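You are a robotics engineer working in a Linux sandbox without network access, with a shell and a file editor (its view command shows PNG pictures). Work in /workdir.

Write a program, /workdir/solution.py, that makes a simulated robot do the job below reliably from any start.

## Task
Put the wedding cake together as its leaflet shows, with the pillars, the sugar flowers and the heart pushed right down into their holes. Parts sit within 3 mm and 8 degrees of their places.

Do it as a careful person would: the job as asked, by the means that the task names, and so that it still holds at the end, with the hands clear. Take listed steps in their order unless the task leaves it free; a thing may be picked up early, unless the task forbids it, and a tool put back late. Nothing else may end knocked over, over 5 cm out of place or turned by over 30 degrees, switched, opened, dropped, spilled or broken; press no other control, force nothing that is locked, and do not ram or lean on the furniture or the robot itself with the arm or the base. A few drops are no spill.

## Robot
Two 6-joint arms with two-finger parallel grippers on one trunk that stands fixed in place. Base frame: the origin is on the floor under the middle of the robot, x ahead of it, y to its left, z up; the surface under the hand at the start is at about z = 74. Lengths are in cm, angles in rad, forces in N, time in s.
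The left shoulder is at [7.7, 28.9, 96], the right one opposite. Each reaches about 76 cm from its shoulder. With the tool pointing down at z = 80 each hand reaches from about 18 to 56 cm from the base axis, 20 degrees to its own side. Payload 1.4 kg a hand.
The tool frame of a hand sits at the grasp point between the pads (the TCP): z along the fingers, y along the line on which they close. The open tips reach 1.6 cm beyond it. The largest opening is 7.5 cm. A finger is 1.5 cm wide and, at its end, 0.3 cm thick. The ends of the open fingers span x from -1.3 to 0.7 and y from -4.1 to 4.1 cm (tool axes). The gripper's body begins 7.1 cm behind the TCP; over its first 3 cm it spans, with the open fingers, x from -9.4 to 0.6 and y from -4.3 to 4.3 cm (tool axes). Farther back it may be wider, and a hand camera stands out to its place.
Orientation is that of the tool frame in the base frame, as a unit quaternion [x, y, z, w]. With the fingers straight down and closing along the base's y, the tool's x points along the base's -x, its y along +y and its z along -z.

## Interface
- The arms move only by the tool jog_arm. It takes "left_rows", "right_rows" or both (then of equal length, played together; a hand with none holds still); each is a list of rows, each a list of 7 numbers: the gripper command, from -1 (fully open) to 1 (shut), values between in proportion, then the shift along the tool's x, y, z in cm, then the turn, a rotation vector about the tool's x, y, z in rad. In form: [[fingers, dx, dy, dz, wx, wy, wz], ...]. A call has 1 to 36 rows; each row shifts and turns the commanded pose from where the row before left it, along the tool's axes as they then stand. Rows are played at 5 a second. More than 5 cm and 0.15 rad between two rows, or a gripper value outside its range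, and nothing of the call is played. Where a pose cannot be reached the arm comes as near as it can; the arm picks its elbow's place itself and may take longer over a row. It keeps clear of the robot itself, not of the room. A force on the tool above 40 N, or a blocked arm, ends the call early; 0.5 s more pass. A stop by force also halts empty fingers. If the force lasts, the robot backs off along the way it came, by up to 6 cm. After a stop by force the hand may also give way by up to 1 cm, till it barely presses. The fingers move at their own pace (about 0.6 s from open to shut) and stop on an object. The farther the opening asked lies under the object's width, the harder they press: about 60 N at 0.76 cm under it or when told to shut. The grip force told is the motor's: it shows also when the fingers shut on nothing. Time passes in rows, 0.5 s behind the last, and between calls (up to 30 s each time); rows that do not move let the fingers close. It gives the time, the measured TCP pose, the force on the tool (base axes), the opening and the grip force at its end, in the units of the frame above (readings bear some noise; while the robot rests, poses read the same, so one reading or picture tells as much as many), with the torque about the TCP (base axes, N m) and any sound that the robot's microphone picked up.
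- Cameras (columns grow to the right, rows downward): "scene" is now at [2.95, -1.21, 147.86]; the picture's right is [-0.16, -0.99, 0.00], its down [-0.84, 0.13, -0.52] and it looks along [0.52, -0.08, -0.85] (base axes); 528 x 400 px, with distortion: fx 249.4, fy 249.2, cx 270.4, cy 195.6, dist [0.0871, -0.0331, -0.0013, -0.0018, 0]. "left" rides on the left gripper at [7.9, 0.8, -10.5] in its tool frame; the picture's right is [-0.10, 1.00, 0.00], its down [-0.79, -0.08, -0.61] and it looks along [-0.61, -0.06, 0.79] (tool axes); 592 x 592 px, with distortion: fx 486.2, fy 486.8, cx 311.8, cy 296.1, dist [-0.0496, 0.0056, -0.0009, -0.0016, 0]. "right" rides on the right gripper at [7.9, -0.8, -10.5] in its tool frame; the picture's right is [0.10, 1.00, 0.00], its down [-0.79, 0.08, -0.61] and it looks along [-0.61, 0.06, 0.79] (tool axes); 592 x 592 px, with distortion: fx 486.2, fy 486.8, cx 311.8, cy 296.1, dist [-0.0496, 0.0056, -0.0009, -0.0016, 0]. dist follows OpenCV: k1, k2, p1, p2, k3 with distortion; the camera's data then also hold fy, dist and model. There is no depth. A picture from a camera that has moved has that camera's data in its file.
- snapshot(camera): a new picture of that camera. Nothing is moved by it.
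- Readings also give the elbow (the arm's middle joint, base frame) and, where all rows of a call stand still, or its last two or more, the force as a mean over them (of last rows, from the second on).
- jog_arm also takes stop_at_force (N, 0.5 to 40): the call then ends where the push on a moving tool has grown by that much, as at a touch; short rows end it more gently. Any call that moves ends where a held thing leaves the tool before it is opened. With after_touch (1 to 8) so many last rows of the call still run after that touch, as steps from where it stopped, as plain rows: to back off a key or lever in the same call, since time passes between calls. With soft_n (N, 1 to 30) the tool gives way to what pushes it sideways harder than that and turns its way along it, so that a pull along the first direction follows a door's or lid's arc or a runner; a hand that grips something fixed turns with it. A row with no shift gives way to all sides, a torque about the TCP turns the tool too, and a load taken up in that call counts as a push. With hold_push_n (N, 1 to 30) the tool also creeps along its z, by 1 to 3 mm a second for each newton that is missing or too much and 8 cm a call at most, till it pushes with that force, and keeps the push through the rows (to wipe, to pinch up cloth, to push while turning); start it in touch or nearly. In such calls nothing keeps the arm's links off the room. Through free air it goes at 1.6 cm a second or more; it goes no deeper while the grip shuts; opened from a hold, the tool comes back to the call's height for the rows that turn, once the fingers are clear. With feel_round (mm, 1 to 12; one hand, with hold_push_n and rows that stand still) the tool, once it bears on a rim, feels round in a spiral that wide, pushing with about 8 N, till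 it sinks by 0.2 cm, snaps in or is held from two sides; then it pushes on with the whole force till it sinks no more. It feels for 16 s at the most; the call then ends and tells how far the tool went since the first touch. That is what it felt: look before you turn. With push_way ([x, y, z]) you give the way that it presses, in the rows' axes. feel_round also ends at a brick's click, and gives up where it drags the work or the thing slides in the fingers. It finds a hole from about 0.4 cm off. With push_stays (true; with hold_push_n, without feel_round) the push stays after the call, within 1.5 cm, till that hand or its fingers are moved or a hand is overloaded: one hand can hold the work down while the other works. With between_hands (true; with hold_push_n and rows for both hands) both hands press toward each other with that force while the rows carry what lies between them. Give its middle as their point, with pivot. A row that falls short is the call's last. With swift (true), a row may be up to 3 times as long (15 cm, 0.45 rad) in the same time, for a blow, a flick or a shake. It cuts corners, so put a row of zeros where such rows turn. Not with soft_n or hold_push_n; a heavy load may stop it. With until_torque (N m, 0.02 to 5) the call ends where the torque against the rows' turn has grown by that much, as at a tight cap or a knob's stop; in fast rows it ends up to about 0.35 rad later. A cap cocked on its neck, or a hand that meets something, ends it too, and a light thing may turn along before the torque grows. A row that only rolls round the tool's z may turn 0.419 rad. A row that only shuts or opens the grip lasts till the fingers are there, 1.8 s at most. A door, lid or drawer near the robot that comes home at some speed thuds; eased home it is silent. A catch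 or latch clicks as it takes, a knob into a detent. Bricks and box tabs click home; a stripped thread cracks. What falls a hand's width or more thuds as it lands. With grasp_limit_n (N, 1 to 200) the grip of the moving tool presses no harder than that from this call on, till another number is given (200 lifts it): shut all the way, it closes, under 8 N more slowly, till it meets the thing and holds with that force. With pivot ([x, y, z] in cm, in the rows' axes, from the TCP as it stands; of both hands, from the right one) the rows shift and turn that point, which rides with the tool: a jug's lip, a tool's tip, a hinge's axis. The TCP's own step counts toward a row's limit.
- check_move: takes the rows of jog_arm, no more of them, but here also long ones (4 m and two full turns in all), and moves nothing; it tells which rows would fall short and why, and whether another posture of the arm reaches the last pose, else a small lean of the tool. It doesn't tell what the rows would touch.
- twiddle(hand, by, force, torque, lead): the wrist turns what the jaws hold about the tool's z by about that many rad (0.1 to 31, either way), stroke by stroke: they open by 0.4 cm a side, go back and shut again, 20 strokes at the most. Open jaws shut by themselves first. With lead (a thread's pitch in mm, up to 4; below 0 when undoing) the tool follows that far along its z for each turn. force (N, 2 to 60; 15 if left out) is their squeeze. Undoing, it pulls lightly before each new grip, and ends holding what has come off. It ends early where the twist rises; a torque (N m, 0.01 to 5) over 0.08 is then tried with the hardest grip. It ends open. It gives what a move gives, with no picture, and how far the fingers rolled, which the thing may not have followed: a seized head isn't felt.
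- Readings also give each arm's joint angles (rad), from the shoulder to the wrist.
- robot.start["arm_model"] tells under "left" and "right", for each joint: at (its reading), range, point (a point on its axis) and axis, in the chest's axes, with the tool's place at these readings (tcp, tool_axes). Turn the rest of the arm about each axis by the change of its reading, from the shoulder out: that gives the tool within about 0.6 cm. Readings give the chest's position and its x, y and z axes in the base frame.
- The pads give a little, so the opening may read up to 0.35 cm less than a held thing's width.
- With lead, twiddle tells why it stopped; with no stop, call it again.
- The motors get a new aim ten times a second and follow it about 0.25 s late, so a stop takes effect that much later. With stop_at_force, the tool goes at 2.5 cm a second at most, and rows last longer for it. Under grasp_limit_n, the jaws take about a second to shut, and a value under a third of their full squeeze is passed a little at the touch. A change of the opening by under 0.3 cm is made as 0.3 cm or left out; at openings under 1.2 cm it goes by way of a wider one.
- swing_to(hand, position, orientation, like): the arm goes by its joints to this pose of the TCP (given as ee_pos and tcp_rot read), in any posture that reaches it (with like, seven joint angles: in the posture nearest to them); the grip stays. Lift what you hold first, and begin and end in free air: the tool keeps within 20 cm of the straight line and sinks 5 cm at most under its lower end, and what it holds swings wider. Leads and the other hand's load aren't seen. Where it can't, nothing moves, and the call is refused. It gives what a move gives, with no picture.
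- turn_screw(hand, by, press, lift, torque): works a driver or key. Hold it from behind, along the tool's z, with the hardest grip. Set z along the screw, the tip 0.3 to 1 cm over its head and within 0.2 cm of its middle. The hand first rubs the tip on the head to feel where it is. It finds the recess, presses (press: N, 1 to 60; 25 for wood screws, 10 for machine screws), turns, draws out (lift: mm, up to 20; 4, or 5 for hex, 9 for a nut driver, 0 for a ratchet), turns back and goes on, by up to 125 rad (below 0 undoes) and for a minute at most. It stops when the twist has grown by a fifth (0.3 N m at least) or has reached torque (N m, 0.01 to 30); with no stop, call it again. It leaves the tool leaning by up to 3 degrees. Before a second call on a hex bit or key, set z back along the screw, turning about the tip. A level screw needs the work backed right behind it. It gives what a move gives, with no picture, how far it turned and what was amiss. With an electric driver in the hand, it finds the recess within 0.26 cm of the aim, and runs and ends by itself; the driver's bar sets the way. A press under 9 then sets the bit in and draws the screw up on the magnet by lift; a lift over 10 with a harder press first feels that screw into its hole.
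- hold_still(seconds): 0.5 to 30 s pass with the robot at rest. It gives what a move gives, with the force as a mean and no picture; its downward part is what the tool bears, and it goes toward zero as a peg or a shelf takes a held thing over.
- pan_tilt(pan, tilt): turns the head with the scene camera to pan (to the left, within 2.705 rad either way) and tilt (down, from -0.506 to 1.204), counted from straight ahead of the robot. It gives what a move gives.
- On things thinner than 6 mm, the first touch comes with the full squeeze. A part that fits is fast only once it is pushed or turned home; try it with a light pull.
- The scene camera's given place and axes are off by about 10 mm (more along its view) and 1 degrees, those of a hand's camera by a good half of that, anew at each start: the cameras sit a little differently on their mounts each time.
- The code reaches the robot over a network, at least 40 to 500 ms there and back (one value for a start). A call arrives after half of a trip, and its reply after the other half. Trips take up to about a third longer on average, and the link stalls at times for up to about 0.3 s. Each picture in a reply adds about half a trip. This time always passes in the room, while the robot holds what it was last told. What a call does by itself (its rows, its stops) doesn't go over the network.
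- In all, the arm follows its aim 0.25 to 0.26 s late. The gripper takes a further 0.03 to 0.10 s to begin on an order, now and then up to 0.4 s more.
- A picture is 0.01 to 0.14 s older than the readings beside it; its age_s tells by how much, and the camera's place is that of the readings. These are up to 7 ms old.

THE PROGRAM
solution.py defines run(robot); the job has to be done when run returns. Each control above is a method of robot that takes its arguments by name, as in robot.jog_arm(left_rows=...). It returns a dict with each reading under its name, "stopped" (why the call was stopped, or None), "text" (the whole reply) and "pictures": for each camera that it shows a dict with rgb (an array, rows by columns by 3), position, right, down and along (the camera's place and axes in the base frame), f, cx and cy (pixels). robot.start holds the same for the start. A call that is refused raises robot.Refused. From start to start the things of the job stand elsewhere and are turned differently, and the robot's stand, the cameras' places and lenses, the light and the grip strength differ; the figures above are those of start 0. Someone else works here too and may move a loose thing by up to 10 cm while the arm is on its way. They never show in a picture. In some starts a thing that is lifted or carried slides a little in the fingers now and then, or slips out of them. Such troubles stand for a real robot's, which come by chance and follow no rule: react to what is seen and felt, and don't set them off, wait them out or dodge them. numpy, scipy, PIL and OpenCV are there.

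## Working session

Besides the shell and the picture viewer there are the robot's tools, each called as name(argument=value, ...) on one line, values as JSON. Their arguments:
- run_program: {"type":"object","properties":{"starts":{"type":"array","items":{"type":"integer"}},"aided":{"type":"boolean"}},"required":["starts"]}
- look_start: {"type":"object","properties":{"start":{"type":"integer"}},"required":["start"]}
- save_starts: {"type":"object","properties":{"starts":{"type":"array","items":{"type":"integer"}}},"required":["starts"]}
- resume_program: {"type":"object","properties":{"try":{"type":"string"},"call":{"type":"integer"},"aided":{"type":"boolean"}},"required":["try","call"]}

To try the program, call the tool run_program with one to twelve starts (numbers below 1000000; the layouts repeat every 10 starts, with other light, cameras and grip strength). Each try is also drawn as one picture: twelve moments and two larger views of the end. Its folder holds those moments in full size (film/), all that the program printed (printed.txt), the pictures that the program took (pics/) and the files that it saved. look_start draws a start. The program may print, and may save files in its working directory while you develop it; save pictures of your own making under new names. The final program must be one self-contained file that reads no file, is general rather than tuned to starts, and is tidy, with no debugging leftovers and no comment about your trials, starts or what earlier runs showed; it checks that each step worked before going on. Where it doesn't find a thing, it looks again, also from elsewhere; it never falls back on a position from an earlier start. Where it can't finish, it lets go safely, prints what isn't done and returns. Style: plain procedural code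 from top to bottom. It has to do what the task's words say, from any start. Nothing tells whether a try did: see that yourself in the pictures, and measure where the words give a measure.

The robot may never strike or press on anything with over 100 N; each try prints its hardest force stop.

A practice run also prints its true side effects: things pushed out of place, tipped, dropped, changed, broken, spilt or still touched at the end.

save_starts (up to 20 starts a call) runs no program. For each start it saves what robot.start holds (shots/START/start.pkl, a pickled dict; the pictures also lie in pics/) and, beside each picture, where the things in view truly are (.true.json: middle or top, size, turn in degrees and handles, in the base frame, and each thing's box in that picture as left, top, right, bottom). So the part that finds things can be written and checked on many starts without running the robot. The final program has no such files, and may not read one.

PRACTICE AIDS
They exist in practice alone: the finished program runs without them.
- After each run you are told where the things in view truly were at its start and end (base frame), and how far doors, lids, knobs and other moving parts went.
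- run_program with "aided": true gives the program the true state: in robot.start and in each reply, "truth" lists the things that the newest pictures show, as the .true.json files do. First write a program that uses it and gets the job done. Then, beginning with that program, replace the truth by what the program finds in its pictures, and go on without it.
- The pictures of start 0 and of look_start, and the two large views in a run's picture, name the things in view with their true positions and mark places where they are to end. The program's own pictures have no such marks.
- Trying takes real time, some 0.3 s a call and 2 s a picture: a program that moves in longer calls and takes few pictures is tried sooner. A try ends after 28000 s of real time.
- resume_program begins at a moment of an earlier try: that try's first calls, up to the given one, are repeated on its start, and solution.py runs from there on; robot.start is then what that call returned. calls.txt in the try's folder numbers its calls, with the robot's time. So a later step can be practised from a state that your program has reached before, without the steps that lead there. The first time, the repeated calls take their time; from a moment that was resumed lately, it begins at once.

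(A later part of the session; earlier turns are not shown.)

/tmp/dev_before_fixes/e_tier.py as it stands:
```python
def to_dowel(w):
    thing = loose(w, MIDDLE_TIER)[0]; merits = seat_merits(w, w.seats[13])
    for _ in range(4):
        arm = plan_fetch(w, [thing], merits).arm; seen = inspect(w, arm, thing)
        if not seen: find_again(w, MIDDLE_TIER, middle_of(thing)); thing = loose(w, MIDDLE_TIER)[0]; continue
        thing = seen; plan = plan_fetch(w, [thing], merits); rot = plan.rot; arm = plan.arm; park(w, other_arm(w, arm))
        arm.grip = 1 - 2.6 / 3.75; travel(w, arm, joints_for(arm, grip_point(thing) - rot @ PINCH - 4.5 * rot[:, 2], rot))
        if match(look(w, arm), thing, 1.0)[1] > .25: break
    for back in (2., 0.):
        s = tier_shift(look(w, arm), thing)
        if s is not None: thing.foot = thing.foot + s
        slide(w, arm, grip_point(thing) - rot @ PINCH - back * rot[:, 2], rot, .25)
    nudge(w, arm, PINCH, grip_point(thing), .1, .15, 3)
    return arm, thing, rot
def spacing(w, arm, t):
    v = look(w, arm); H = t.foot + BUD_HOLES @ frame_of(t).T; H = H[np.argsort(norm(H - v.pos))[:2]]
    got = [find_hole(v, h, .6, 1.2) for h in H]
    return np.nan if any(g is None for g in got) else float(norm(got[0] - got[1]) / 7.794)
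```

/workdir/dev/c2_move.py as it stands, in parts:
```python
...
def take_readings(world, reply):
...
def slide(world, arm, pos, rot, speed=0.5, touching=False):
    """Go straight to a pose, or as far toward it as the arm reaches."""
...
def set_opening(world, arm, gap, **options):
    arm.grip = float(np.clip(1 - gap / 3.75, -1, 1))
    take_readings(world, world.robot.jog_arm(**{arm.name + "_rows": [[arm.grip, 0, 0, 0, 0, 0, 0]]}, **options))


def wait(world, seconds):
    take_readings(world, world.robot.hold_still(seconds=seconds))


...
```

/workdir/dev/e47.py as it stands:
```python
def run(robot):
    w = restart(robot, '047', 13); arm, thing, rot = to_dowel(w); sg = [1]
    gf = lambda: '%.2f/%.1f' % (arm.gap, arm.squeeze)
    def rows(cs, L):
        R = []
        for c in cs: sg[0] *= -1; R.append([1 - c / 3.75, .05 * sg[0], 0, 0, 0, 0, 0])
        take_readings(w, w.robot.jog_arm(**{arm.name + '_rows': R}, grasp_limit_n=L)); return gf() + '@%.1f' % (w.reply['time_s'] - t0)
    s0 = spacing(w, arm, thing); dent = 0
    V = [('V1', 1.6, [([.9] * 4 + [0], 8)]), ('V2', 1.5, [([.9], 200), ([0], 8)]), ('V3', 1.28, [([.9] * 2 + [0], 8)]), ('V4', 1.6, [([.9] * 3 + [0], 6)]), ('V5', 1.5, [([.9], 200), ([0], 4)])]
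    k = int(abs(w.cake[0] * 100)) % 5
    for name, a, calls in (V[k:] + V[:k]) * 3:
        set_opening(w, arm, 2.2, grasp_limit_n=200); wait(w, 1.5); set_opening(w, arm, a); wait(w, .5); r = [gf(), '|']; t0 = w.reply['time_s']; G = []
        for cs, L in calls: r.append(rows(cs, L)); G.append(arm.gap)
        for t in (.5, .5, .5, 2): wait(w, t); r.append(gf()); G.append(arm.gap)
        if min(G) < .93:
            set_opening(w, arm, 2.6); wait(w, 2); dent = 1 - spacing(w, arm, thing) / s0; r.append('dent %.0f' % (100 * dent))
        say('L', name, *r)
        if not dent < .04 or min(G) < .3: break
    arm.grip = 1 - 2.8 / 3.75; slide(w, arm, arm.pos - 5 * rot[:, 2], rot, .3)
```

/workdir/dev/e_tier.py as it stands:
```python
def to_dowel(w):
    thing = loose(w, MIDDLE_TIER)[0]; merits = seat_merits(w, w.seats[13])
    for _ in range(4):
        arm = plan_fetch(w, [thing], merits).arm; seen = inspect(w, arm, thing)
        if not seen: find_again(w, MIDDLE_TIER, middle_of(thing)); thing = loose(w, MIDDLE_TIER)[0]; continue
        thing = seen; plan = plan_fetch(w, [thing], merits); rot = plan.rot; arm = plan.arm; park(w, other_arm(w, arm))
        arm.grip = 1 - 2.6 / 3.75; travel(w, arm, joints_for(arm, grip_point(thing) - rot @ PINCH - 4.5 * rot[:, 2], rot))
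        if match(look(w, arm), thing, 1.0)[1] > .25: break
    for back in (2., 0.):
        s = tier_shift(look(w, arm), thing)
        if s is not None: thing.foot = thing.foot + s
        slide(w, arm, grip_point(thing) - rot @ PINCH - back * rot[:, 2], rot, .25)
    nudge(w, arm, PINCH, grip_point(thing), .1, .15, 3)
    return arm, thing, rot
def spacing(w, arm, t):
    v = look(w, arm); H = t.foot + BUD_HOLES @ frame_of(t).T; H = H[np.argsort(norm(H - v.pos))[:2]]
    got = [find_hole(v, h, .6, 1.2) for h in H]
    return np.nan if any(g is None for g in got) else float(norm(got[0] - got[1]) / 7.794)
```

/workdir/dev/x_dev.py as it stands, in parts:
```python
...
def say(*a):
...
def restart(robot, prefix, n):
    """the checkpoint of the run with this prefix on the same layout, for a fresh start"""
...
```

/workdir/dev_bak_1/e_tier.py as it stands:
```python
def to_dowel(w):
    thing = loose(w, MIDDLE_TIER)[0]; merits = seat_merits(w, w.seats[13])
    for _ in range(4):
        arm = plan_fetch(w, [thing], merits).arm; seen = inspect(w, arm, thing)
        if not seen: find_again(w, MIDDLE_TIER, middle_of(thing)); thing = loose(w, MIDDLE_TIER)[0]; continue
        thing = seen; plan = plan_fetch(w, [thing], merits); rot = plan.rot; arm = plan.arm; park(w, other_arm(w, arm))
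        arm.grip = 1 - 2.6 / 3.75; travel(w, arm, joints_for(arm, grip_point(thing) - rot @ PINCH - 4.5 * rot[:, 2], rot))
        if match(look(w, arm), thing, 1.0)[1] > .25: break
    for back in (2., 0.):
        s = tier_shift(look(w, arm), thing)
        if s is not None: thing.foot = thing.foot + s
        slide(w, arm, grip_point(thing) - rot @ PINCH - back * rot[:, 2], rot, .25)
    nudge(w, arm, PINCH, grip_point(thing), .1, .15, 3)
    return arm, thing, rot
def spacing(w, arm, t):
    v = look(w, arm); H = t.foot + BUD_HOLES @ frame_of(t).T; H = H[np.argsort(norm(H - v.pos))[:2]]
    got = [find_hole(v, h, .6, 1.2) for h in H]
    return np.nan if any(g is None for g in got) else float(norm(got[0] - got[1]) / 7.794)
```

run_program(starts=[52,54,55,59], aided=true)

```text
start 52: the program ran to its end; ended at 248 s after 166 calls; force stops 0; side effects: none; picture: runs/062_start52/film.png
truly, at the start (base frame, cm): bottom cake tier middle [45.5, -5.0, 78.1], turned -90.0 degrees; middle cake tier middle [54.3, 17.5, 78.7], turned -75.0 degrees; top cake tier middle [39.0, 44.4, 76.6], turned -39.0 degrees; cake pillar middle [44.7, 33.6, 80.7], turned -94.0 degrees; pillar collar middle [28.5, 3.5, 74.8], turned -63.0 degrees; cake pillar middle [50.7, 33.1, 80.7], turned -94.0 degrees; pillar collar middle [27.7, -13.3, 74.8], turned -153.0 degrees; cake pillar middle [56.7, 32.7, 80.7], turned -94.0 degrees; pillar collar middle [37.6, 23.7, 74.8], turned -106.0 degrees; sugar rose middle [28.5, -42.4, 76.2], turned -42.0 degrees; sugar rose middle [51.3, -49.3, 76.2], turned 26.0 degrees; sugar rose middle [29.4, -50.6, 76.1], turned -25.0 degrees; sugar rose middle [26.7, -19.2, 76.2], turned -113.0 degrees; sugar rose middle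 [43.6, -55.1, 75.3], turned -152.0 degrees; sugar rose middle [43.8, -49.7, 76.2], turned 21.0 degrees; sugar rosebud middle [27.0, -37.7, 76.0], turned 91.0 degrees
truly, at the end (base frame, cm): bottom cake tier middle [45.5, -5.0, 78.1], turned -90.0 degrees; middle cake tier middle [54.1, 16.9, 78.7], turned -78.0 degrees; top cake tier middle [39.0, 44.4, 76.6], turned -39.0 degrees; cake pillar middle [44.7, 33.6, 80.7], turned -94.0 degrees; pillar collar middle [28.5, 3.5, 74.8], turned -63.0 degrees; cake pillar middle [50.7, 33.1, 80.7], turned -94.0 degrees; pillar collar middle [27.7, -13.3, 74.8], turned -153.0 degrees; cake pillar middle [56.7, 32.7, 80.7], turned -94.0 degrees; pillar collar middle [37.6, 23.7, 74.8], turned -106.0 degrees; sugar rose middle [28.5, -42.4, 76.2], turned -42.0 degrees; sugar rose middle [51.3, -49.3, 76.2], turned 26.0 degrees; sugar rose middle [29.4, -50.6, 76.1], turned -25.0 degrees; sugar rose middle [26.7, -19.2, 76.2], turned -113.0 degrees; sugar rose middle [43.6, -55.1, 75.3], turned -152.0 degrees; sugar rose middle [43.8, -49.7, 76.2], turned 21.0 degrees; sugar rosebud middle [27.0, -37.7, 76.0], turned 91.0 degrees

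start 54: the program ran to its end; ended at 260 s after 162 calls; force stops 0; side effects: none; picture: runs/062_start54/film.png
truly, at the start (base frame, cm): bottom cake tier middle [57.5, 0.8, 78.1], turned -92.0 degrees; middle cake tier middle [58.5, 23.3, 78.7], turned 86.0 degrees; top cake tier middle [39.7, 8.3, 76.6], turned 87.0 degrees; cake pillar middle [53.8, 39.8, 80.7], turned -81.0 degrees; pillar collar middle [43.5, 27.7, 74.8], turned 80.0 degrees; cake pillar middle [59.7, 40.8, 80.7], turned -81.0 degrees; pillar collar middle [43.4, 17.0, 74.8], turned -31.0 degrees; pillar collar middle [40.6, 46.2, 74.8], turned -97.0 degrees; sugar rose middle [38.5, -9.4, 76.2], turned -4.0 degrees; sugar rose middle [41.3, -44.7, 76.1], turned 131.0 degrees; sugar rose middle [59.5, -37.9, 76.2], turned 172.0 degrees; sugar rose middle [61.9, -32.2, 76.3], turned 133.0 degrees; sugar rose middle [49.7, -47.4, 76.2], turned 116.0 degrees; sugar rose middle [36.4, -24.4, 75.3], turned 99.0 degrees; sugar rosebud middle [37.7, -30.8, 76.0], turned 24.0 degrees; sugar rosebud middle [37.0, -15.1, 76.0], turned 82.0 degrees
truly, at the end (base frame, cm): bottom cake tier middle [57.5, 0.8, 78.1], turned -92.0 degrees; middle cake tier middle [58.5, 22.9, 78.7], turned 90.0 degrees; top cake tier middle [39.7, 8.3, 76.6], turned 87.0 degrees; cake pillar middle [53.8, 39.8, 80.7], turned -81.0 degrees; pillar collar middle [43.5, 27.7, 74.8], turned 80.0 degrees; cake pillar middle [59.7, 40.8, 80.7], turned -81.0 degrees; pillar collar middle [43.4, 17.0, 74.8], turned -31.0 degrees; cake pillar middle [65.6, 41.7, 80.7], turned -81.0 degrees; pillar collar middle [40.6, 46.2, 74.8], turned -97.0 degrees; sugar rose middle [38.5, -9.4, 76.2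], turned -4.0 degrees; sugar rose middle [41.3, -44.7, 76.1], turned 131.0 degrees; sugar rose middle [59.5, -37.9, 76.2], turned 172.0 degrees; sugar rose middle [61.9, -32.2, 76.3], turned 133.0 degrees; sugar rose middle [49.7, -47.4, 76.2], turned 116.0 degrees; sugar rose middle [36.4, -24.4, 75.3], turned 99.0 degrees; sugar rosebud middle [37.7, -30.8, 76.0], turned 24.0 degrees

start 55: the program ran to its end; ended at 121 s after 63 calls; force stops 0; side effects: cake mid broken; picture: runs/062_start55/film.png
truly, at the start (base frame, cm): bottom cake tier middle [40.5, -5.0, 78.1], turned -90.0 degrees; middle cake tier middle [58.8, 17.4, 78.7], turned -6.0 degrees; top cake tier middle [30.5, 12.9, 76.6], turned 71.0 degrees; cake pillar middle [27.2, 23.9, 80.7], turned -90.0 degrees; pillar collar middle [22.7, 8.2, 74.8], turned -106.0 degrees; cake pillar middle [33.2, 23.9, 80.7], turned -90.0 degrees; pillar collar middle [30.2, 44.8, 74.8], turned 12.0 degrees; cake pillar middle [39.2, 23.8, 80.7], turned -90.0 degrees; pillar collar middle [46.1, 39.4, 74.8], turned -31.0 degrees; sugar rose middle [23.5, -22.2, 76.2], turned 71.0 degrees; sugar rose middle [21.0, -45.2, 76.2], turned 115.0 degrees; sugar rose middle [25.1, -36.7, 77.0], turned 132.0 degrees; sugar rose middle [39.1, -57.3, 75.3], turned 33.0 degrees; sugar rose middle [34.0, -35.1, 77.0], turned 150.0 degrees; sugar rose middle [44.7, -37.7, 76.2], turned -124.0 degrees; sugar rosebud middle [31.9, -13.7, 75.4], turned 132.0 degrees
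truly, at the end (base frame, cm): bottom cake tier middle [40.5, -5.0, 78.1], turned -90.0 degrees; middle cake tier middle [61.4, 22.8, 78.7], turned -6.0 degrees; top cake tier middle [30.5, 12.9, 76.6], turned 71.0 degrees; cake pillar middle [27.2, 23.9, 80.7], turned -90.0 degrees; pillar collar middle [22.7, 8.2, 74.8], turned -106.0 degrees; cake pillar middle [33.2, 23.9, 80.7], turned -90.0 degrees; pillar collar middle [30.2, 44.8, 74.8], turned 12.0 degrees; cake pillar middle [39.2, 23.8, 80.7], turned -90.0 degrees; pillar collar middle [46.1, 39.4, 74.8], turned -31.0 degrees; sugar rose middle [23.5, -22.2, 76.2], turned 71.0 degrees; sugar rose middle [21.0, -45.2, 76.2], turned 115.0 degrees; sugar rose middle [25.1, -36.7, 77.0], turned 132.0 degrees; sugar rose middle [39.1, -57.3, 75.3], turned 33.0 degrees; sugar rose middle [34.0, -35.1, 77.0], turned 150.0 degrees; sugar rose middle [44.7, -37.7, 76.2], turned -124.0 degrees; sugar rosebud middle [31.9, -13.7, 75.4], turned 132.0 degrees

start 59: the program ran to its end; ended at 86 s after 50 calls; force stops 0; side effects: cake mid broken; picture: runs/062_start59/film.png
truly, at the start (base frame, cm): bottom cake tier middle [45.5, 0.0, 78.1], turned -90.0 degrees; middle cake tier middle [48.5, 21.1, 78.7], turned 86.0 degrees; top cake tier middle [46.5, 46.3, 76.6], turned -103.0 degrees; cake pillar middle [40.9, 37.2, 80.7], turned -96.0 degrees; pillar collar middle [28.3, 43.3, 74.8], turned 23.0 degrees; cake pillar middle [46.8, 36.6, 80.7], turned -96.0 degrees; pillar collar middle [29.3, 17.8, 74.8], turned -54.0 degrees; cake pillar middle [52.8, 36.0, 80.7], turned -96.0 degrees; pillar collar middle [35.6, 16.6, 74.8], turned -68.0 degrees; sugar rose middle [27.6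, -10.5, 76.2], turned -29.0 degrees; sugar rose middle [25.3, -28.1, 76.2], turned -44.0 degrees; sugar rose middle [50.9, -31.7, 75.3], turned 120.0 degrees; sugar rose middle [43.0, -15.3, 76.2], turned -2.0 degrees; sugar rose middle [32.1, -44.8, 76.2], turned 162.0 degrees; sugar rosebud middle [27.7, -1.8, 76.1], turned 39.0 degrees; sugar rosebud middle [31.8, -41.6, 76.0], turned 177.0 degrees
truly, at the end (base frame, cm): bottom cake tier middle [45.5, 0.0, 78.1], turned -90.0 degrees; middle cake tier middle [48.5, 21.0, 78.7], turned 88.0 degrees; top cake tier middle [46.5, 46.3, 76.6], turned -103.0 degrees; cake pillar middle [40.9, 37.2, 80.7], turned -96.0 degrees; pillar collar middle [28.3, 43.3, 74.8], turned 23.0 degrees; cake pillar middle [46.8, 36.6, 80.7], turned -96.0 degrees; pillar collar middle [29.3, 17.8, 74.8], turned -54.0 degrees; cake pillar middle [52.8, 36.0, 80.7], turned -96.0 degrees; pillar collar middle [35.6, 16.6, 74.8], turned -68.0 degrees; sugar rose middle [27.6, -10.5, 76.2], turned -29.0 degrees; sugar rose middle [25.3, -28.1, 76.2], turned -44.0 degrees; sugar rose middle [50.9, -31.7, 75.3], turned 120.0 degrees; sugar rose middle [43.0, -15.3, 76.2], turned -2.0 degrees; sugar rose middle [32.1, -44.8, 76.2], turned 162.0 degrees; sugar rose middle [50.2, -23.6, 76.2], turned 1.0 degrees; sugar rosebud middle [27.7, -1.8, 76.1], turned 39.0 degrees
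```

```bash
cd /workdir; for d in runs/062_*; do echo == $d; grep -a "^L" $d/log.txt | cut -c3-110; done
```

```text
== runs/062_start52
V2 1.45/0.1 | 1.06/20.5@1.0 0.94/6.5@2.4 0.96/7.0 0.96/6.4 0.96/6.4 0.96/7.2
V3 1.26/0.1 | 1.09/4.2@1.3 1.06/4.6 1.03/4.7 1.02/3.9 1.02/3.7
V4 1.62/0.1 | 1.12/5.6@1.6 1.08/3.6 0.89/18.3 0.92/7.7 0.92/7.8 dent 2
V5 1.51/0.1 | 1.06/13.0@0.8 1.00/2.7@2.1 1.00/3.6 1.00/3.4 1.00/3.1 1.00/3.3
V1 1.60/0.0 | 1.02/4.6@1.9 1.00/3.9 1.00/3.5 0.99/5.2 0.97/4.2
V2 1.48/0.4 | 1.02/18.4@1.0 0.94/5.9@2.3 0.94/5.8 0.94/5.5 0.94/5.7 0.94/6.0
V3 1.24/0.1 | 1.03/4.3@2.1 1.02/5.2 1.00/3.7 1.00/4.1 0.99/3.4
V4 1.59/0.1 | 1.00/3.7@3.6 1.00/3.3 1.00/2.6 1.00/3.3 1.00/3.5
V5 1.51/0.1 | 1.03/13.0@1.0 0.97/3.7@2.4 0.97/4.3 0.97/4.5 0.97/4.1 0.97/4.4
V1 1.57/0.1 | 1.02/4.1@2.0 1.00/3.7 1.00/3.3 1.00/3.8 0.97/4.5
V2 1.48/1.0 | 1.05/20.2@0.8 0.92/7.4@2.1 0.93/7.3 0.93/7.5 0.93/7.5 0.93/7.4 dent 1
V3 1.33/0.4 | 1.00/3.3@1.7 0.99/3.9 0.99/4.5 0.97/3.9 0.97/4.3
V4 1.59/0.5 | 1.05/1.8@6.6 1.05/2.6 1.05/2.2 1.05/2.6 1.05/2.6
V5 1.54/0.1 | 1.09/10.8@0.8 1.03/3.9@2.1 1.02/3.4 1.02/3.3 1.02/2.1 1.02/2.9
V1 1.62/0.0 | 1.00/4.5@3.3 1.00/4.0 1.00/4.0 1.00/3.7 1.00/3.8
== runs/062_start54
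V4 1.55/0.1 | 1.01/5.3@2.1 1.01/4.3 1.01/4.2 1.01/4.3 1.01/4.4
V5 1.51/0.1 | 1.04/12.9@1.1 1.01/3.8@2.5 1.01/4.5 1.01/4.6 1.01/4.9 1.01/4.1
V1 1.58/0.1 | 0.97/17.9@2.7 0.90/8.9 0.90/9.3 0.90/9.7 0.90/9.7 dent 1
V2 1.51/0.1 | 1.04/12.1@1.1 1.01/9.2@2.1 0.94/6.6 0.94/6.2 0.94/6.5 0.94/6.6
V3 1.26/0.1 | 1.04/4.8@1.3 1.04/3.7 0.97/7.3 0.94/6.5 0.94/6.4
V4 1.55/0.0 | 0.97/3.5@2.6 0.97/4.1 0.97/4.2 0.97/4.2 0.97/4.3
V5 1.48/0.1 | 1.04/19.5@0.9 0.94/4.7@2.3 0.97/5.7 0.97/4.8 0.97/5.0 0.97/5.5
V1 1.55/0.1 | 0.97/6.0@2.2 0.97/5.2 0.97/5.2 0.97/4.9 0.97/5.3
V2 1.48/0.2 | 1.04/18.9@1.1 0.94/8.3@2.6 0.94/8.7 0.94/8.3 0.94/8.5 0.94/9.0
V3 1.33/0.4 | 0.94/7.6@1.9 0.94/8.4 0.94/8.3 0.94/7.9 0.94/8.6
V4 1.62/0.0 | 1.04/2.2@6.7 1.04/2.2 1.04/1.8 1.04/1.9 1.04/1.8
V5 1.48/0.1 | 1.01/18.0@1.1 0.94/4.8@2.5 0.94/5.6 0.97/5.4 0.97/5.4 0.97/5.4
V1 1.55/0.1 | 0.97/5.4@2.1 0.97/5.6 0.97/4.6 0.97/4.8 0.97/4.8
V2 1.48/0.1 | 1.04/18.9@1.2 0.94/7.5@2.7 0.94/7.9 0.94/7.6 0.94/7.7 0.94/8.1
V3 1.33/0.3 | 0.94/9.1@1.8 0.94/9.0 0.94/8.0 0.94/8.2 0.94/8.2
== runs/062_start55
V5 1.50/0.1 | 1.02/12.3@1.1 0.97/6.1@2.4 0.98/6.4 0.98/6.3 0.98/6.4 0.98/6.1
V1 1.58/0.1 | 0.88/8.4@2.7 0.88/8.4 0.88/8.9 0.88/7.7 0.88/8.1 dent 5
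== runs/062_start59
V1 1.57/0.2 | 1.01/4.6@2.1 1.01/3.8 0.99/3.9 0.99/4.5 0.99/3.9
V2 1.50/0.1 | 1.07/15.2@1.0 0.96/6.5@2.4 0.96/6.6 0.96/6.6 0.96/6.1 0.96/5.8
V3 1.26/0.1 | 1.09/9.5@1.2 1.02/5.0 0.90/27.2 0.82/22.4 0.78/20.6 dent 9
```

```bash
cd /workdir; python3 - <<'E'
s=open('dev/e47.py').read()
i=s.index("    V = ["); j=s.index("    k = int")
s=s[:i]+"    V = [('A', .93, 7, 0), ('B', .9, 6, 0), ('C', .93, 6, 0), ('Ad', .93, 7, .45), ('Bd', .9, 6, .45)]\n"+s[j:]
s=s.replace("for name, a, calls in (V[k:] + V[:k]) * 3:","for name, c, L, d in (V[k:] + V[:k]) * 3:").replace("set_opening(w, arm, a);","set_opening(w, arm, 1.5);")
s=s.replace("        for cs, L in calls: r.append(rows(cs, L)); G.append(arm.gap)\n","        r.append(rows([c], 200)); time.sleep(d); r.append(rows([0], L)); G.append(arm.gap)\n").replace("(.5, .5, .5, 2)","(.5, 1, 2)")
open('dev/e48.py','w').write(s)
E
./mk dev/e_tier.py dev/e48.py
```

```text
(no output)
```

run_program(starts=[51,52,53,55,56,59], aided=true)

```text
start 51: the program ran to its end; ended at 234 s after 157 calls; force stops 0; side effects: none; picture: runs/063_start51/film.png
truly, at the start (base frame, cm): bottom cake tier middle [45.5, 5.0, 78.1], turned -90.0 degrees; middle cake tier middle [47.9, 28.4, 78.7], turned -82.0 degrees; top cake tier middle [41.3, 53.0, 76.6], turned 126.0 degrees; cake pillar middle [39.5, 41.5, 80.7], turned -90.0 degrees; pillar collar middle [26.9, 19.5, 74.8], turned -71.0 degrees; cake pillar middle [45.5, 41.5, 80.7], turned -90.0 degrees; pillar collar middle [28.1, 29.5, 74.8], turned -43.0 degrees; cake pillar middle [51.5, 41.5, 80.7], turned -90.0 degrees; pillar collar middle [50.3, 52.8, 74.8], turned 134.0 degrees; sugar rose middle [28.6, 6.7, 76.2], turned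 -82.0 degrees; sugar rose middle [32.1, -9.5, 75.0], turned 161.0 degrees; sugar rose middle [31.2, -41.6, 76.2], turned 49.0 degrees; sugar rose middle [51.6, -28.2, 76.0], turned -44.0 degrees; sugar rose middle [34.6, -37.6, 76.2], turned 50.0 degrees; sugar rose middle [49.6, -25.5, 76.1], turned 111.0 degrees; sugar rosebud middle [27.8, -14.9, 76.1], turned 177.0 degrees
truly, at the end (base frame, cm): bottom cake tier middle [45.5, 5.0, 78.1], turned -90.0 degrees; middle cake tier middle [47.9, 28.5, 78.7], turned -83.0 degrees; top cake tier middle [41.3, 53.0, 76.6], turned 126.0 degrees; cake pillar middle [39.5, 41.5, 80.7], turned -90.0 degrees; pillar collar middle [26.9, 19.5, 74.8], turned -71.0 degrees; cake pillar middle [45.5, 41.5, 80.7], turned -90.0 degrees; pillar collar middle [28.1, 29.5, 74.8], turned -43.0 degrees; cake pillar middle [51.5, 41.5, 80.7], turned -90.0 degrees; pillar collar middle [50.3, 52.8, 74.8], turned 134.0 degrees; sugar rose middle [28.6, 6.7, 76.2], turned -82.0 degrees; sugar rose middle [32.1, -9.5, 75.0], turned 161.0 degrees; sugar rose middle [31.2, -41.6, 76.2], turned 49.0 degrees; sugar rose middle [51.6, -28.2, 76.0], turned -44.0 degrees; sugar rose middle [34.6, -37.6, 76.2], turned 50.0 degrees; sugar rose middle [49.6, -25.5, 76.1], turned 111.0 degrees; sugar rosebud middle [27.8, -14.9, 76.1], turned 177.0 degrees

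start 52: the program ran to its end; ended at 232 s after 157 calls; force stops 0; side effects: none; picture: runs/063_start52/film.png
truly, at the start (base frame, cm): bottom cake tier middle [45.5, -5.0, 78.1], turned -90.0 degrees; middle cake tier middle [54.3, 17.5, 78.7], turned -75.0 degrees; top cake tier middle [39.0, 44.4, 76.6], turned -39.0 degrees; cake pillar middle [44.7, 33.6, 80.7], turned -94.0 degrees; pillar collar middle [28.5, 3.5, 74.8], turned -63.0 degrees; cake pillar middle [50.7, 33.1, 80.7], turned -94.0 degrees; pillar collar middle [27.7, -13.3, 74.8], turned -153.0 degrees; cake pillar middle [56.7, 32.7, 80.7], turned -94.0 degrees; pillar collar middle [37.6, 23.7, 74.8], turned -106.0 degrees; sugar rose middle [28.5, -42.4, 76.2], turned -42.0 degrees; sugar rose middle [51.3, -49.3, 76.2], turned 26.0 degrees; sugar rose middle [29.4, -50.6, 76.1], turned -25.0 degrees; sugar rose middle [26.7, -19.2, 76.2], turned -113.0 degrees; sugar rose middle [43.6, -55.1, 75.3], turned -152.0 degrees; sugar rose middle [43.8, -49.7, 76.2], turned 21.0 degrees; sugar rosebud middle [27.0, -37.7, 76.0], turned 91.0 degrees
truly, at the end (base frame, cm): bottom cake tier middle [45.5, -5.0, 78.1], turned -90.0 degrees; middle cake tier middle [54.0, 16.9, 78.7], turned -78.0 degrees; top cake tier middle [39.0, 44.4, 76.6], turned -39.0 degrees; cake pillar middle [44.7, 33.6, 80.7], turned -94.0 degrees; pillar collar middle [28.5, 3.5, 74.8], turned -63.0 degrees; cake pillar middle [50.7, 33.1, 80.7], turned -94.0 degrees; pillar collar middle [27.7, -13.3, 74.8], turned -153.0 degrees; cake pillar middle [56.7, 32.7, 80.7], turned -94.0 degrees; pillar collar middle [37.6, 23.7, 74.8], turned -106.0 degrees; sugar rose middle [28.5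, -42.4, 76.2], turned -42.0 degrees; sugar rose middle [51.3, -49.3, 76.2], turned 26.0 degrees; sugar rose middle [29.4, -50.6, 76.1], turned -25.0 degrees; sugar rose middle [26.7, -19.2, 76.2], turned -113.0 degrees; sugar rose middle [43.6, -55.1, 75.3], turned -152.0 degrees; sugar rose middle [43.8, -49.7, 76.2], turned 21.0 degrees; sugar rosebud middle [27.0, -37.7, 76.0], turned 91.0 degrees

start 53: the program ran to its end; ended at 88 s after 48 calls; force stops 0; side effects: cake mid broken; picture: runs/063_start53/film.png
truly, at the start (base frame, cm): bottom cake tier middle [45.5, -5.0, 78.1], turned -90.0 degrees; middle cake tier middle [50.0, 17.9, 78.7], turned -71.0 degrees; top cake tier middle [31.9, 24.1, 76.6], turned -147.0 degrees; cake pillar middle [37.3, 36.9, 80.7], turned -97.0 degrees; pillar collar middle [62.3, 21.3, 74.8], turned -114.0 degrees; cake pillar middle [43.2, 36.2, 80.7], turned -97.0 degrees; pillar collar middle [32.2, 10.3, 74.8], turned 9.0 degrees; cake pillar middle [49.2, 35.6, 80.7], turned -97.0 degrees; pillar collar middle [29.9, 35.9, 74.8], turned 8.0 degrees; sugar rose middle [49.6, -43.0, 76.2], turned 149.0 degrees; sugar rose middle [50.2, -24.1, 76.2], turned -104.0 degrees; sugar rose middle [28.6, -50.0, 75.0], turned -96.0 degrees; sugar rose middle [27.5, 4.6, 76.2], turned -7.0 degrees; sugar rose middle [32.9, -42.2, 76.1], turned 58.0 degrees; sugar rose middle [43.8, -28.0, 77.0], turned -90.0 degrees; sugar rosebud middle [28.7, -4.0, 76.1], turned -23.0 degrees
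truly, at the end (base frame, cm): bottom cake tier middle [45.5, -5.0, 78.1], turned -90.0 degrees; middle cake tier middle [50.0, 18.0, 78.7], turned -73.0 degrees; top cake tier middle [31.9, 24.1, 76.6], turned -147.0 degrees; cake pillar middle [37.3, 36.9, 80.7], turned -97.0 degrees; pillar collar middle [62.3, 21.3, 74.8], turned -114.0 degrees; cake pillar middle [43.2, 36.2, 80.7], turned -97.0 degrees; pillar collar middle [32.2, 10.3, 74.8], turned 9.0 degrees; cake pillar middle [49.2, 35.6, 80.7], turned -97.0 degrees; pillar collar middle [29.9, 35.9, 74.8], turned 8.0 degrees; sugar rose middle [49.6, -43.0, 76.2], turned 149.0 degrees; sugar rose middle [50.2, -24.1, 76.2], turned -104.0 degrees; sugar rose middle [28.6, -50.0, 75.0], turned -96.0 degrees; sugar rose middle [27.5, 4.6, 76.2], turned -7.0 degrees; sugar rose middle [32.9, -42.2, 76.1], turned 58.0 degrees; sugar rose middle [43.8, -28.0, 77.0], turned -90.0 degrees; sugar rosebud middle [28.7, -4.0, 76.1], turned -23.0 degrees

start 55: the program ran to its end; ended at 129 s after 78 calls; force stops 0; side effects: cake mid broken; picture: runs/063_start55/film.png
truly, at the start (base frame, cm): bottom cake tier middle [40.5, -5.0, 78.1], turned -90.0 degrees; middle cake tier middle [58.8, 17.4, 78.7], turned -6.0 degrees; top cake tier middle [30.5, 12.9, 76.6], turned 71.0 degrees; cake pillar middle [27.2, 23.9, 80.7], turned -90.0 degrees; pillar collar middle [22.7, 8.2, 74.8], turned -106.0 degrees; cake pillar middle [33.2, 23.9, 80.7], turned -90.0 degrees; pillar collar middle [30.2, 44.8, 74.8], turned 12.0 degrees; cake pillar middle [39.2, 23.8, 80.7], turned -90.0 degrees; pillar collar middle [46.1, 39.4, 74.8], turned -31.0 degrees; sugar rose middle [23.5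, -22.2, 76.2], turned 71.0 degrees; sugar rose middle [21.0, -45.2, 76.2], turned 115.0 degrees; sugar rose middle [25.1, -36.7, 77.0], turned 132.0 degrees; sugar rose middle [39.1, -57.3, 75.3], turned 33.0 degrees; sugar rose middle [34.0, -35.1, 77.0], turned 150.0 degrees; sugar rose middle [44.7, -37.7, 76.2], turned -124.0 degrees; sugar rosebud middle [31.9, -13.7, 75.4], turned 132.0 degrees
truly, at the end (base frame, cm): bottom cake tier middle [40.5, -5.0, 78.1], turned -90.0 degrees; middle cake tier middle [58.6, 17.3, 78.7], turned -6.0 degrees; top cake tier middle [30.5, 12.9, 76.6], turned 71.0 degrees; cake pillar middle [27.2, 23.9, 80.7], turned -90.0 degrees; pillar collar middle [22.7, 8.2, 74.8], turned -106.0 degrees; cake pillar middle [33.2, 23.9, 80.7], turned -90.0 degrees; pillar collar middle [30.2, 44.8, 74.8], turned 12.0 degrees; cake pillar middle [39.2, 23.8, 80.7], turned -90.0 degrees; pillar collar middle [46.1, 39.4, 74.8], turned -31.0 degrees; sugar rose middle [23.5, -22.2, 76.2], turned 71.0 degrees; sugar rose middle [21.0, -45.2, 76.2], turned 115.0 degrees; sugar rose middle [25.1, -36.7, 77.0], turned 132.0 degrees; sugar rose middle [39.1, -57.3, 75.3], turned 33.0 degrees; sugar rose middle [34.0, -35.1, 77.0], turned 150.0 degrees; sugar rose middle [44.7, -37.7, 76.2], turned -124.0 degrees; sugar rosebud middle [31.9, -13.7, 75.4], turned 132.0 degrees

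start 56: the program ran to its end; ended at 54 s after 32 calls; force stops 0; side effects: cake mid broken; picture: runs/063_start56/film.png
truly, at the start (base frame, cm): bottom cake tier middle [49.3, 6.1, 78.1], turned -90.0 degrees; middle cake tier middle [63.0, 28.4, 78.7], turned -179.0 degrees; top cake tier middle [49.8, 24.4, 76.6], turned 62.0 degrees; cake pillar middle [36.1, 37.4, 80.7], turned -88.0 degrees; pillar collar middle [31.5, 29.7, 74.8], turned -158.0 degrees; cake pillar middle [42.1, 37.7, 80.7], turned -88.0 degrees; pillar collar middle [37.5, 24.1, 74.8], turned 128.0 degrees; cake pillar middle [48.1, 37.9, 80.7], turned -88.0 degrees; pillar collar middle [30.2, 13.3, 74.8], turned -157.0 degrees; sugar rose middle [32.3, 6.9, 76.2], turned 127.0 degrees; sugar rose middle [48.2, -36.0, 75.3], turned -177.0 degrees; sugar rose middle [27.6, -26.1, 76.2], turned 63.0 degrees; sugar rose middle [45.5, -10.3, 76.2], turned -50.0 degrees; sugar rose middle [28.0, -14.4, 76.2], turned -105.0 degrees; sugar rose middle [49.7, -29.3, 75.0], turned -101.0 degrees; sugar rosebud middle [31.4, -0.1, 76.1], turned 132.0 degrees
truly, at the end (base frame, cm): bottom cake tier middle [49.3, 6.1, 78.1], turned -90.0 degrees; middle cake tier middle [62.9, 28.5, 78.7], turned -179.0 degrees; top cake tier middle [49.8, 24.4, 76.6], turned 62.0 degrees; cake pillar middle [36.1, 37.4, 80.7], turned -88.0 degrees; pillar collar middle [31.5, 29.7, 74.8], turned -158.0 degrees; cake pillar middle [42.1, 37.7, 80.7], turned -88.0 degrees; pillar collar middle [37.5, 24.1, 74.8], turned 128.0 degrees; cake pillar middle [48.1, 37.9, 80.7], turned -88.0 degrees; pillar collar middle [30.2, 13.3, 74.8], turned -157.0 degrees; sugar rose middle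 [32.3, 6.9, 76.2], turned 127.0 degrees; sugar rose middle [48.2, -36.0, 75.3], turned -177.0 degrees; sugar rose middle [27.6, -26.1, 76.2], turned 63.0 degrees; sugar rose middle [45.5, -10.3, 76.2], turned -50.0 degrees; sugar rose middle [28.0, -14.4, 76.2], turned -105.0 degrees; sugar rose middle [49.7, -29.3, 75.0], turned -101.0 degrees; sugar rosebud middle [31.4, -0.1, 76.1], turned 132.0 degrees

start 59: the program ran to its end; ended at 98 s after 58 calls; force stops 0; side effects: none; picture: runs/063_start59/film.png
truly, at the start (base frame, cm): bottom cake tier middle [45.5, 0.0, 78.1], turned -90.0 degrees; middle cake tier middle [48.5, 21.1, 78.7], turned 86.0 degrees; top cake tier middle [46.5, 46.3, 76.6], turned -103.0 degrees; cake pillar middle [40.9, 37.2, 80.7], turned -96.0 degrees; pillar collar middle [28.3, 43.3, 74.8], turned 23.0 degrees; cake pillar middle [46.8, 36.6, 80.7], turned -96.0 degrees; pillar collar middle [29.3, 17.8, 74.8], turned -54.0 degrees; cake pillar middle [52.8, 36.0, 80.7], turned -96.0 degrees; pillar collar middle [35.6, 16.6, 74.8], turned -68.0 degrees; sugar rose middle [27.6, -10.5, 76.2], turned -29.0 degrees; sugar rose middle [25.3, -28.1, 76.2], turned -44.0 degrees; sugar rose middle [50.9, -31.7, 75.3], turned 120.0 degrees; sugar rose middle [43.0, -15.3, 76.2], turned -2.0 degrees; sugar rose middle [32.1, -44.8, 76.2], turned 162.0 degrees; sugar rosebud middle [27.7, -1.8, 76.1], turned 39.0 degrees; sugar rosebud middle [31.8, -41.6, 76.0], turned 177.0 degrees
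truly, at the end (base frame, cm): bottom cake tier middle [45.5, 0.0, 78.1], turned -90.0 degrees; middle cake tier middle [48.5, 21.0, 78.7], turned 87.0 degrees; top cake tier middle [46.5, 46.3, 76.6], turned -103.0 degrees; cake pillar middle [40.9, 37.2, 80.7], turned -96.0 degrees; pillar collar middle [28.3, 43.3, 74.8], turned 23.0 degrees; cake pillar middle [46.8, 36.6, 80.7], turned -96.0 degrees; pillar collar middle [29.3, 17.8, 74.8], turned -54.0 degrees; cake pillar middle [52.8, 36.0, 80.7], turned -96.0 degrees; pillar collar middle [35.6, 16.6, 74.8], turned -68.0 degrees; sugar rose middle [27.6, -10.5, 76.2], turned -29.0 degrees; sugar rose middle [25.3, -28.1, 76.2], turned -44.0 degrees; sugar rose middle [50.9, -31.7, 75.3], turned 120.0 degrees; sugar rose middle [43.0, -15.3, 76.2], turned -2.0 degrees; sugar rose middle [32.1, -44.8, 76.2], turned 162.0 degrees; sugar rose middle [50.2, -23.6, 76.2], turned 1.0 degrees; sugar rosebud middle [27.7, -1.8, 76.1], turned 39.0 degrees
```

```bash
cd /workdir; for d in runs/063_*; do echo == $d; grep -a "^L" $d/log.txt | cut -c3-110 | sed 's|/0.. . | |'; done
```

```text
== runs/063_start51
Bd 1.54 1.08/12.1@1.1 0.98/7.7@2.3 0.97/6.2 0.96/6.1 0.96/6.1
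A 1.46 1.07/17.6@1.0 0.98/3.9@2.4 1.00/3.8 1.00/3.7 1.00/3.8
B 1.50 1.02/15.7@1.3 0.96/7.3@2.1 0.95/7.0 0.95/7.0 0.95/7.2
C 1.55 1.12/11.5@0.8 1.04/3.5@2.1 1.04/2.6 1.04/2.6 1.04/3.1
Ad 1.54 1.09/11.8@1.0 1.00/6.6@2.3 0.98/5.9 0.97/5.3 0.97/5.4
Bd 1.46 1.07/19.9@0.9 0.96/3.8@2.6 0.97/4.6 0.97/4.8 0.97/4.6
A 1.46 1.07/18.1@1.0 0.97/5.6@2.3 0.97/5.2 0.97/5.2 0.97/5.4
B 1.46 1.07/18.7@1.0 0.98/3.6@2.3 0.98/4.2 0.98/3.5 0.98/5.0
C 1.49 1.07/20.4@0.8 0.96/4.1@2.1 0.97/4.9 0.97/5.3 0.97/5.5
Ad 1.46 1.10/20.5@0.8 0.96/5.5@2.3 0.96/6.1 0.96/5.1 0.96/6.2
Bd 1.46 1.09/20.1@0.8 0.98/3.8@2.5 0.98/4.3 0.98/4.9 0.98/4.4
A 1.49 1.07/20.3@0.9 0.97/4.0@2.3 0.98/4.5 0.98/4.5 0.98/4.7
B 1.49 0.96/37.3@1.4 0.98/4.1@2.4 0.98/4.1 0.98/4.7 0.98/4.2
C 1.49 1.09/19.6@0.8 0.98/3.4@2.1 0.98/3.8 0.98/4.3 0.98/3.9
Ad 1.49 1.04/19.0@1.0 0.90/6.3@2.8 0.91/6.5 0.92/5.9 0.92/6.4 dent 2
== runs/063_start52
B 1.45 1.08/20.1@1.0 0.97/3.8@2.3 0.99/4.7 0.99/4.8 0.99/5.0
C 1.48 1.08/19.9@1.0 1.00/3.9@2.4 1.00/3.6 1.00/3.7 1.00/3.7
Ad 1.51 1.08/19.3@0.8 1.00/3.8@3.4 1.00/3.9 1.00/3.9 1.00/3.7
Bd 1.51 1.06/13.9@1.1 0.97/8.4@2.3 0.94/7.7 0.94/7.5 0.94/7.4
A 1.54 1.08/11.0@1.1 1.03/7.1@1.9 1.00/5.4 0.99/5.2 0.97/5.4
B 1.48 0.97/38.4@1.2 0.96/7.4@2.1 0.94/7.0 0.94/7.1 0.94/7.5
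C 1.45 1.11/11.6@0.8 1.03/2.5@2.1 1.03/2.7 1.03/2.9 1.03/3.2
Ad 1.54 1.08/10.8@1.0 1.00/6.2@2.2 0.99/6.2 0.97/4.9 0.97/5.3
Bd 1.48 1.03/16.7@1.0 0.94/6.9@2.3 0.94/7.0 0.94/7.5 0.94/7.3
A 1.54 1.11/11.1@0.8 1.03/7.4@1.6 1.00/4.8 0.99/5.3 0.99/4.9
B 1.48 1.03/16.4@1.0 0.97/7.5@1.9 0.96/7.3 0.96/6.8 0.94/7.0
C 1.45 1.09/10.2@1.1 1.03/6.1@1.8 1.00/4.5 1.00/4.2 1.00/4.4
Ad 1.50 1.06/17.8@1.0 1.00/4.6@3.4 1.00/4.1 1.00/4.4 1.00/3.7
Bd 1.51 1.06/14.1@1.0 0.92/4.7@2.8 0.94/5.4 0.94/6.2 0.94/6.1 dent 2
A 1.54 1.06/10.4@1.0 1.02/7.1@1.8 0.99/5.0 0.97/4.6 0.97/4.6
== runs/063_start53
B 1.52 1.07/19.8@1.1 0.96/4.5@2.6 0.97/5.4 0.97/5.4 0.97/5.9
C 1.48 1.05/18.2@1.3 0.97/4.7@2.8 0.99/5.3 0.99/5.0 0.99/5.1
Ad 1.50 1.08/19.6@1.0 0.78/30.5@2.9 0.72/27.1 0.69/26.1 0.68/25.8 dent 14
== runs/063_start55
Bd 1.52 0.97/21.0@1.1 0.93/6.6@2.6 0.95/7.8 0.95/7.5 0.95/8.1
A 1.55 0.98/19.7@1.5 0.95/7.0@2.9 0.95/8.0 0.95/7.1 0.95/7.4
B 1.45 0.98/22.5@0.9 0.92/5.7@2.3 0.93/6.6 0.93/6.7 0.93/6.6 dent 3
C 1.53 1.01/9.4@1.1 0.96/6.6@2.0 0.95/5.4 0.95/5.2 0.95/5.9
Ad 1.55 1.03/7.9@1.1 0.97/5.0@2.4 0.97/4.6 0.97/4.3 0.97/3.9
Bd 1.47 0.95/23.2@0.9 0.62/7.0@2.7 0.64/8.5 0.64/8.3 0.64/8.2 dent 23
== runs/063_start56
C 1.44 1.01/18.7@1.0 0.76/30.9@2.3 0.68/27.8 0.68/26.9 0.65/26.2 dent 17
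== runs/063_start59
A 1.46 1.12/11.7@0.9 1.04/7.1@1.8 1.01/5.3 0.99/3.9 0.99/4.5
B 1.50 1.09/21.3@0.8 0.98/4.9@2.2 0.99/4.8 0.99/4.7 0.99/4.7
C 1.49 1.07/20.1@1.0 0.98/4.1@2.4 0.99/4.2 0.99/4.5 0.99/4.5
Ad 1.49 1.02/19.7@1.0 0.72/31.4@2.9 0.67/28.4 0.66/28.0 0.66/27.4 dent 19
```

```bash
cd /workdir; cat > dev/e49.py <<'E'
def run(robot):
    w = restart(robot, '047', 13); arm, thing, rot = to_dowel(w); sg = [1]
    gf = lambda: '%.2f/%.1f' % (arm.gap, arm.squeeze)
    def rows(cs, L):
        R = []
        for c in cs: sg[0] *= -1; R.append([1 - c / 3.75, .05 * sg[0], 0, 0, 0, 0, 0])
        take_readings(w, w.robot.jog_arm(**{arm.name + '_rows': R}, grasp_limit_n=L)); return gf() + '@%.1f' % (w.reply['time_s'] - t0)
    s0 = spacing(w, arm, thing); dent = 0; out = {}; set_opening(w, arm, 1.5, grasp_limit_n=200)
    V = [('up1.3', [1.3]), ('up1.5', [1.5]), ('up1.8', [1.8]), ('up2.6', [2.6]), ('up4', [4.]), ('dn1.3', [2.2, 1.3]), ('dn1.8', [2.6, 1.8])]
    for name, A in V * 5:
        for a in A: set_opening(w, arm, a)
        wait(w, 2.5); g = arm.gap; t0 = w.reply['time_s']; out.setdefault(name, []).append('%.2f>' % g + rows([.9], 200))
        if arm.gap < .9: break
    set_opening(w, arm, 2.6); wait(w, 2); dent = 1 - spacing(w, arm, thing) / s0
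    for k, v in out.items(): say('L', k, *v)
    say('L dent', 100 * dent)
    arm.grip = 1 - 2.8 / 3.75; slide(w, arm, arm.pos - 5 * rot[:, 2], rot, .3)
E
./mk dev/e_tier.py dev/e49.py
```

```text
(no output)
```

run_program(starts=[51,53,55], aided=true)

```text
start 51: the program ran to its end; ended at 233 s after 138 calls; force stops 0; side effects: none; picture: runs/064_start51/film.png
truly, at the start (base frame, cm): bottom cake tier middle [45.5, 5.0, 78.1], turned -90.0 degrees; middle cake tier middle [47.9, 28.4, 78.7], turned -82.0 degrees; top cake tier middle [41.3, 53.0, 76.6], turned 126.0 degrees; cake pillar middle [39.5, 41.5, 80.7], turned -90.0 degrees; pillar collar middle [26.9, 19.5, 74.8], turned -71.0 degrees; cake pillar middle [45.5, 41.5, 80.7], turned -90.0 degrees; pillar collar middle [28.1, 29.5, 74.8], turned -43.0 degrees; cake pillar middle [51.5, 41.5, 80.7], turned -90.0 degrees; pillar collar middle [50.3, 52.8, 74.8], turned 134.0 degrees; sugar rose middle [28.6, 6.7, 76.2], turned -82.0 degrees; sugar rose middle [32.1, -9.5, 75.0], turned 161.0 degrees; sugar rose middle [31.2, -41.6, 76.2], turned 49.0 degrees; sugar rose middle [51.6, -28.2, 76.0], turned -44.0 degrees; sugar rose middle [34.6, -37.6, 76.2], turned 50.0 degrees; sugar rose middle [49.6, -25.5, 76.1], turned 111.0 degrees; sugar rosebud middle [27.8, -14.9, 76.1], turned 177.0 degrees
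truly, at the end (base frame, cm): bottom cake tier middle [45.5, 5.0, 78.1], turned -90.0 degrees; middle cake tier middle [47.5, 28.2, 78.7], turned -80.0 degrees; top cake tier middle [41.3, 53.0, 76.6], turned 126.0 degrees; cake pillar middle [39.5, 41.5, 80.7], turned -90.0 degrees; pillar collar middle [26.9, 19.5, 74.8], turned -71.0 degrees; cake pillar middle [45.5, 41.5, 80.7], turned -90.0 degrees; pillar collar middle [28.1, 29.5, 74.8], turned -43.0 degrees; cake pillar middle [51.5, 41.5, 80.7], turned -90.0 degrees; pillar collar middle [50.3, 52.8, 74.8], turned 134.0 degrees; sugar rose middle [28.6, 6.7, 76.2], turned -82.0 degrees; sugar rose middle [32.1, -9.5, 75.0], turned 161.0 degrees; sugar rose middle [31.2, -41.6, 76.2], turned 49.0 degrees; sugar rose middle [51.6, -28.2, 76.0], turned -44.0 degrees; sugar rose middle [34.6, -37.6, 76.2], turned 50.0 degrees; sugar rose middle [49.6, -25.5, 76.1], turned 111.0 degrees; sugar rosebud middle [27.8, -14.9, 76.1], turned 177.0 degrees

start 53: the program ran to its end; ended at 207 s after 110 calls; force stops 0; side effects: cake mid broken; picture: runs/064_start53/film.png
truly, at the start (base frame, cm): bottom cake tier middle [45.5, -5.0, 78.1], turned -90.0 degrees; middle cake tier middle [50.0, 17.9, 78.7], turned -71.0 degrees; top cake tier middle [31.9, 24.1, 76.6], turned -147.0 degrees; cake pillar middle [37.3, 36.9, 80.7], turned -97.0 degrees; pillar collar middle [62.3, 21.3, 74.8], turned -114.0 degrees; cake pillar middle [43.2, 36.2, 80.7], turned -97.0 degrees; pillar collar middle [32.2, 10.3, 74.8], turned 9.0 degrees; cake pillar middle [49.2, 35.6, 80.7], turned -97.0 degrees; pillar collar middle [29.9, 35.9, 74.8], turned 8.0 degrees; sugar rose middle [49.6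, -43.0, 76.2], turned 149.0 degrees; sugar rose middle [50.2, -24.1, 76.2], turned -104.0 degrees; sugar rose middle [28.6, -50.0, 75.0], turned -96.0 degrees; sugar rose middle [27.5, 4.6, 76.2], turned -7.0 degrees; sugar rose middle [32.9, -42.2, 76.1], turned 58.0 degrees; sugar rose middle [43.8, -28.0, 77.0], turned -90.0 degrees; sugar rosebud middle [28.7, -4.0, 76.1], turned -23.0 degrees
truly, at the end (base frame, cm): bottom cake tier middle [45.5, -5.0, 78.1], turned -90.0 degrees; middle cake tier middle [49.9, 18.1, 78.7], turned -73.0 degrees; top cake tier middle [31.9, 24.1, 76.6], turned -147.0 degrees; cake pillar middle [37.3, 36.9, 80.7], turned -97.0 degrees; pillar collar middle [62.3, 21.3, 74.8], turned -114.0 degrees; cake pillar middle [43.2, 36.2, 80.7], turned -97.0 degrees; pillar collar middle [32.2, 10.3, 74.8], turned 9.0 degrees; cake pillar middle [49.2, 35.6, 80.7], turned -97.0 degrees; pillar collar middle [29.9, 35.9, 74.8], turned 8.0 degrees; sugar rose middle [49.6, -43.0, 76.2], turned 149.0 degrees; sugar rose middle [50.2, -24.1, 76.2], turned -104.0 degrees; sugar rose middle [28.6, -50.0, 75.0], turned -96.0 degrees; sugar rose middle [27.5, 4.6, 76.2], turned -7.0 degrees; sugar rose middle [32.9, -42.2, 76.1], turned 58.0 degrees; sugar rose middle [43.8, -28.0, 77.0], turned -90.0 degrees; sugar rosebud middle [28.7, -4.0, 76.1], turned -23.0 degrees

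start 55: the program ran to its end; ended at 52 s after 26 calls; force stops 0; side effects: cake mid broken; picture: runs/064_start55/film.png
truly, at the start (base frame, cm): bottom cake tier middle [40.5, -5.0, 78.1], turned -90.0 degrees; middle cake tier middle [58.8, 17.4, 78.7], turned -6.0 degrees; top cake tier middle [30.5, 12.9, 76.6], turned 71.0 degrees; cake pillar middle [27.2, 23.9, 80.7], turned -90.0 degrees; pillar collar middle [22.7, 8.2, 74.8], turned -106.0 degrees; cake pillar middle [33.2, 23.9, 80.7], turned -90.0 degrees; pillar collar middle [30.2, 44.8, 74.8], turned 12.0 degrees; cake pillar middle [39.2, 23.8, 80.7], turned -90.0 degrees; pillar collar middle [46.1, 39.4, 74.8], turned -31.0 degrees; sugar rose middle [23.5, -22.2, 76.2], turned 71.0 degrees; sugar rose middle [21.0, -45.2, 76.2], turned 115.0 degrees; sugar rose middle [25.1, -36.7, 77.0], turned 132.0 degrees; sugar rose middle [39.1, -57.3, 75.3], turned 33.0 degrees; sugar rose middle [34.0, -35.1, 77.0], turned 150.0 degrees; sugar rose middle [44.7, -37.7, 76.2], turned -124.0 degrees; sugar rosebud middle [31.9, -13.7, 75.4], turned 132.0 degrees
truly, at the end (base frame, cm): bottom cake tier middle [40.5, -5.0, 78.1], turned -90.0 degrees; middle cake tier middle [58.7, 17.4, 78.7], turned -6.0 degrees; top cake tier middle [30.5, 12.9, 76.6], turned 71.0 degrees; cake pillar middle [27.2, 23.9, 80.7], turned -90.0 degrees; pillar collar middle [22.7, 8.2, 74.8], turned -106.0 degrees; cake pillar middle [33.2, 23.9, 80.7], turned -90.0 degrees; pillar collar middle [30.2, 44.8, 74.8], turned 12.0 degrees; cake pillar middle [39.2, 23.8, 80.7], turned -90.0 degrees; pillar collar middle [46.1, 39.4, 74.8], turned -31.0 degrees; sugar rose middle [23.5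, -22.2, 76.2], turned 71.0 degrees; sugar rose middle [21.0, -45.2, 76.2], turned 115.0 degrees; sugar rose middle [25.1, -36.7, 77.0], turned 132.0 degrees; sugar rose middle [39.1, -57.3, 75.3], turned 33.0 degrees; sugar rose middle [34.0, -35.1, 77.0], turned 150.0 degrees; sugar rose middle [44.7, -37.7, 76.2], turned -124.0 degrees; sugar rosebud middle [31.9, -13.7, 75.4], turned 132.0 degrees
```

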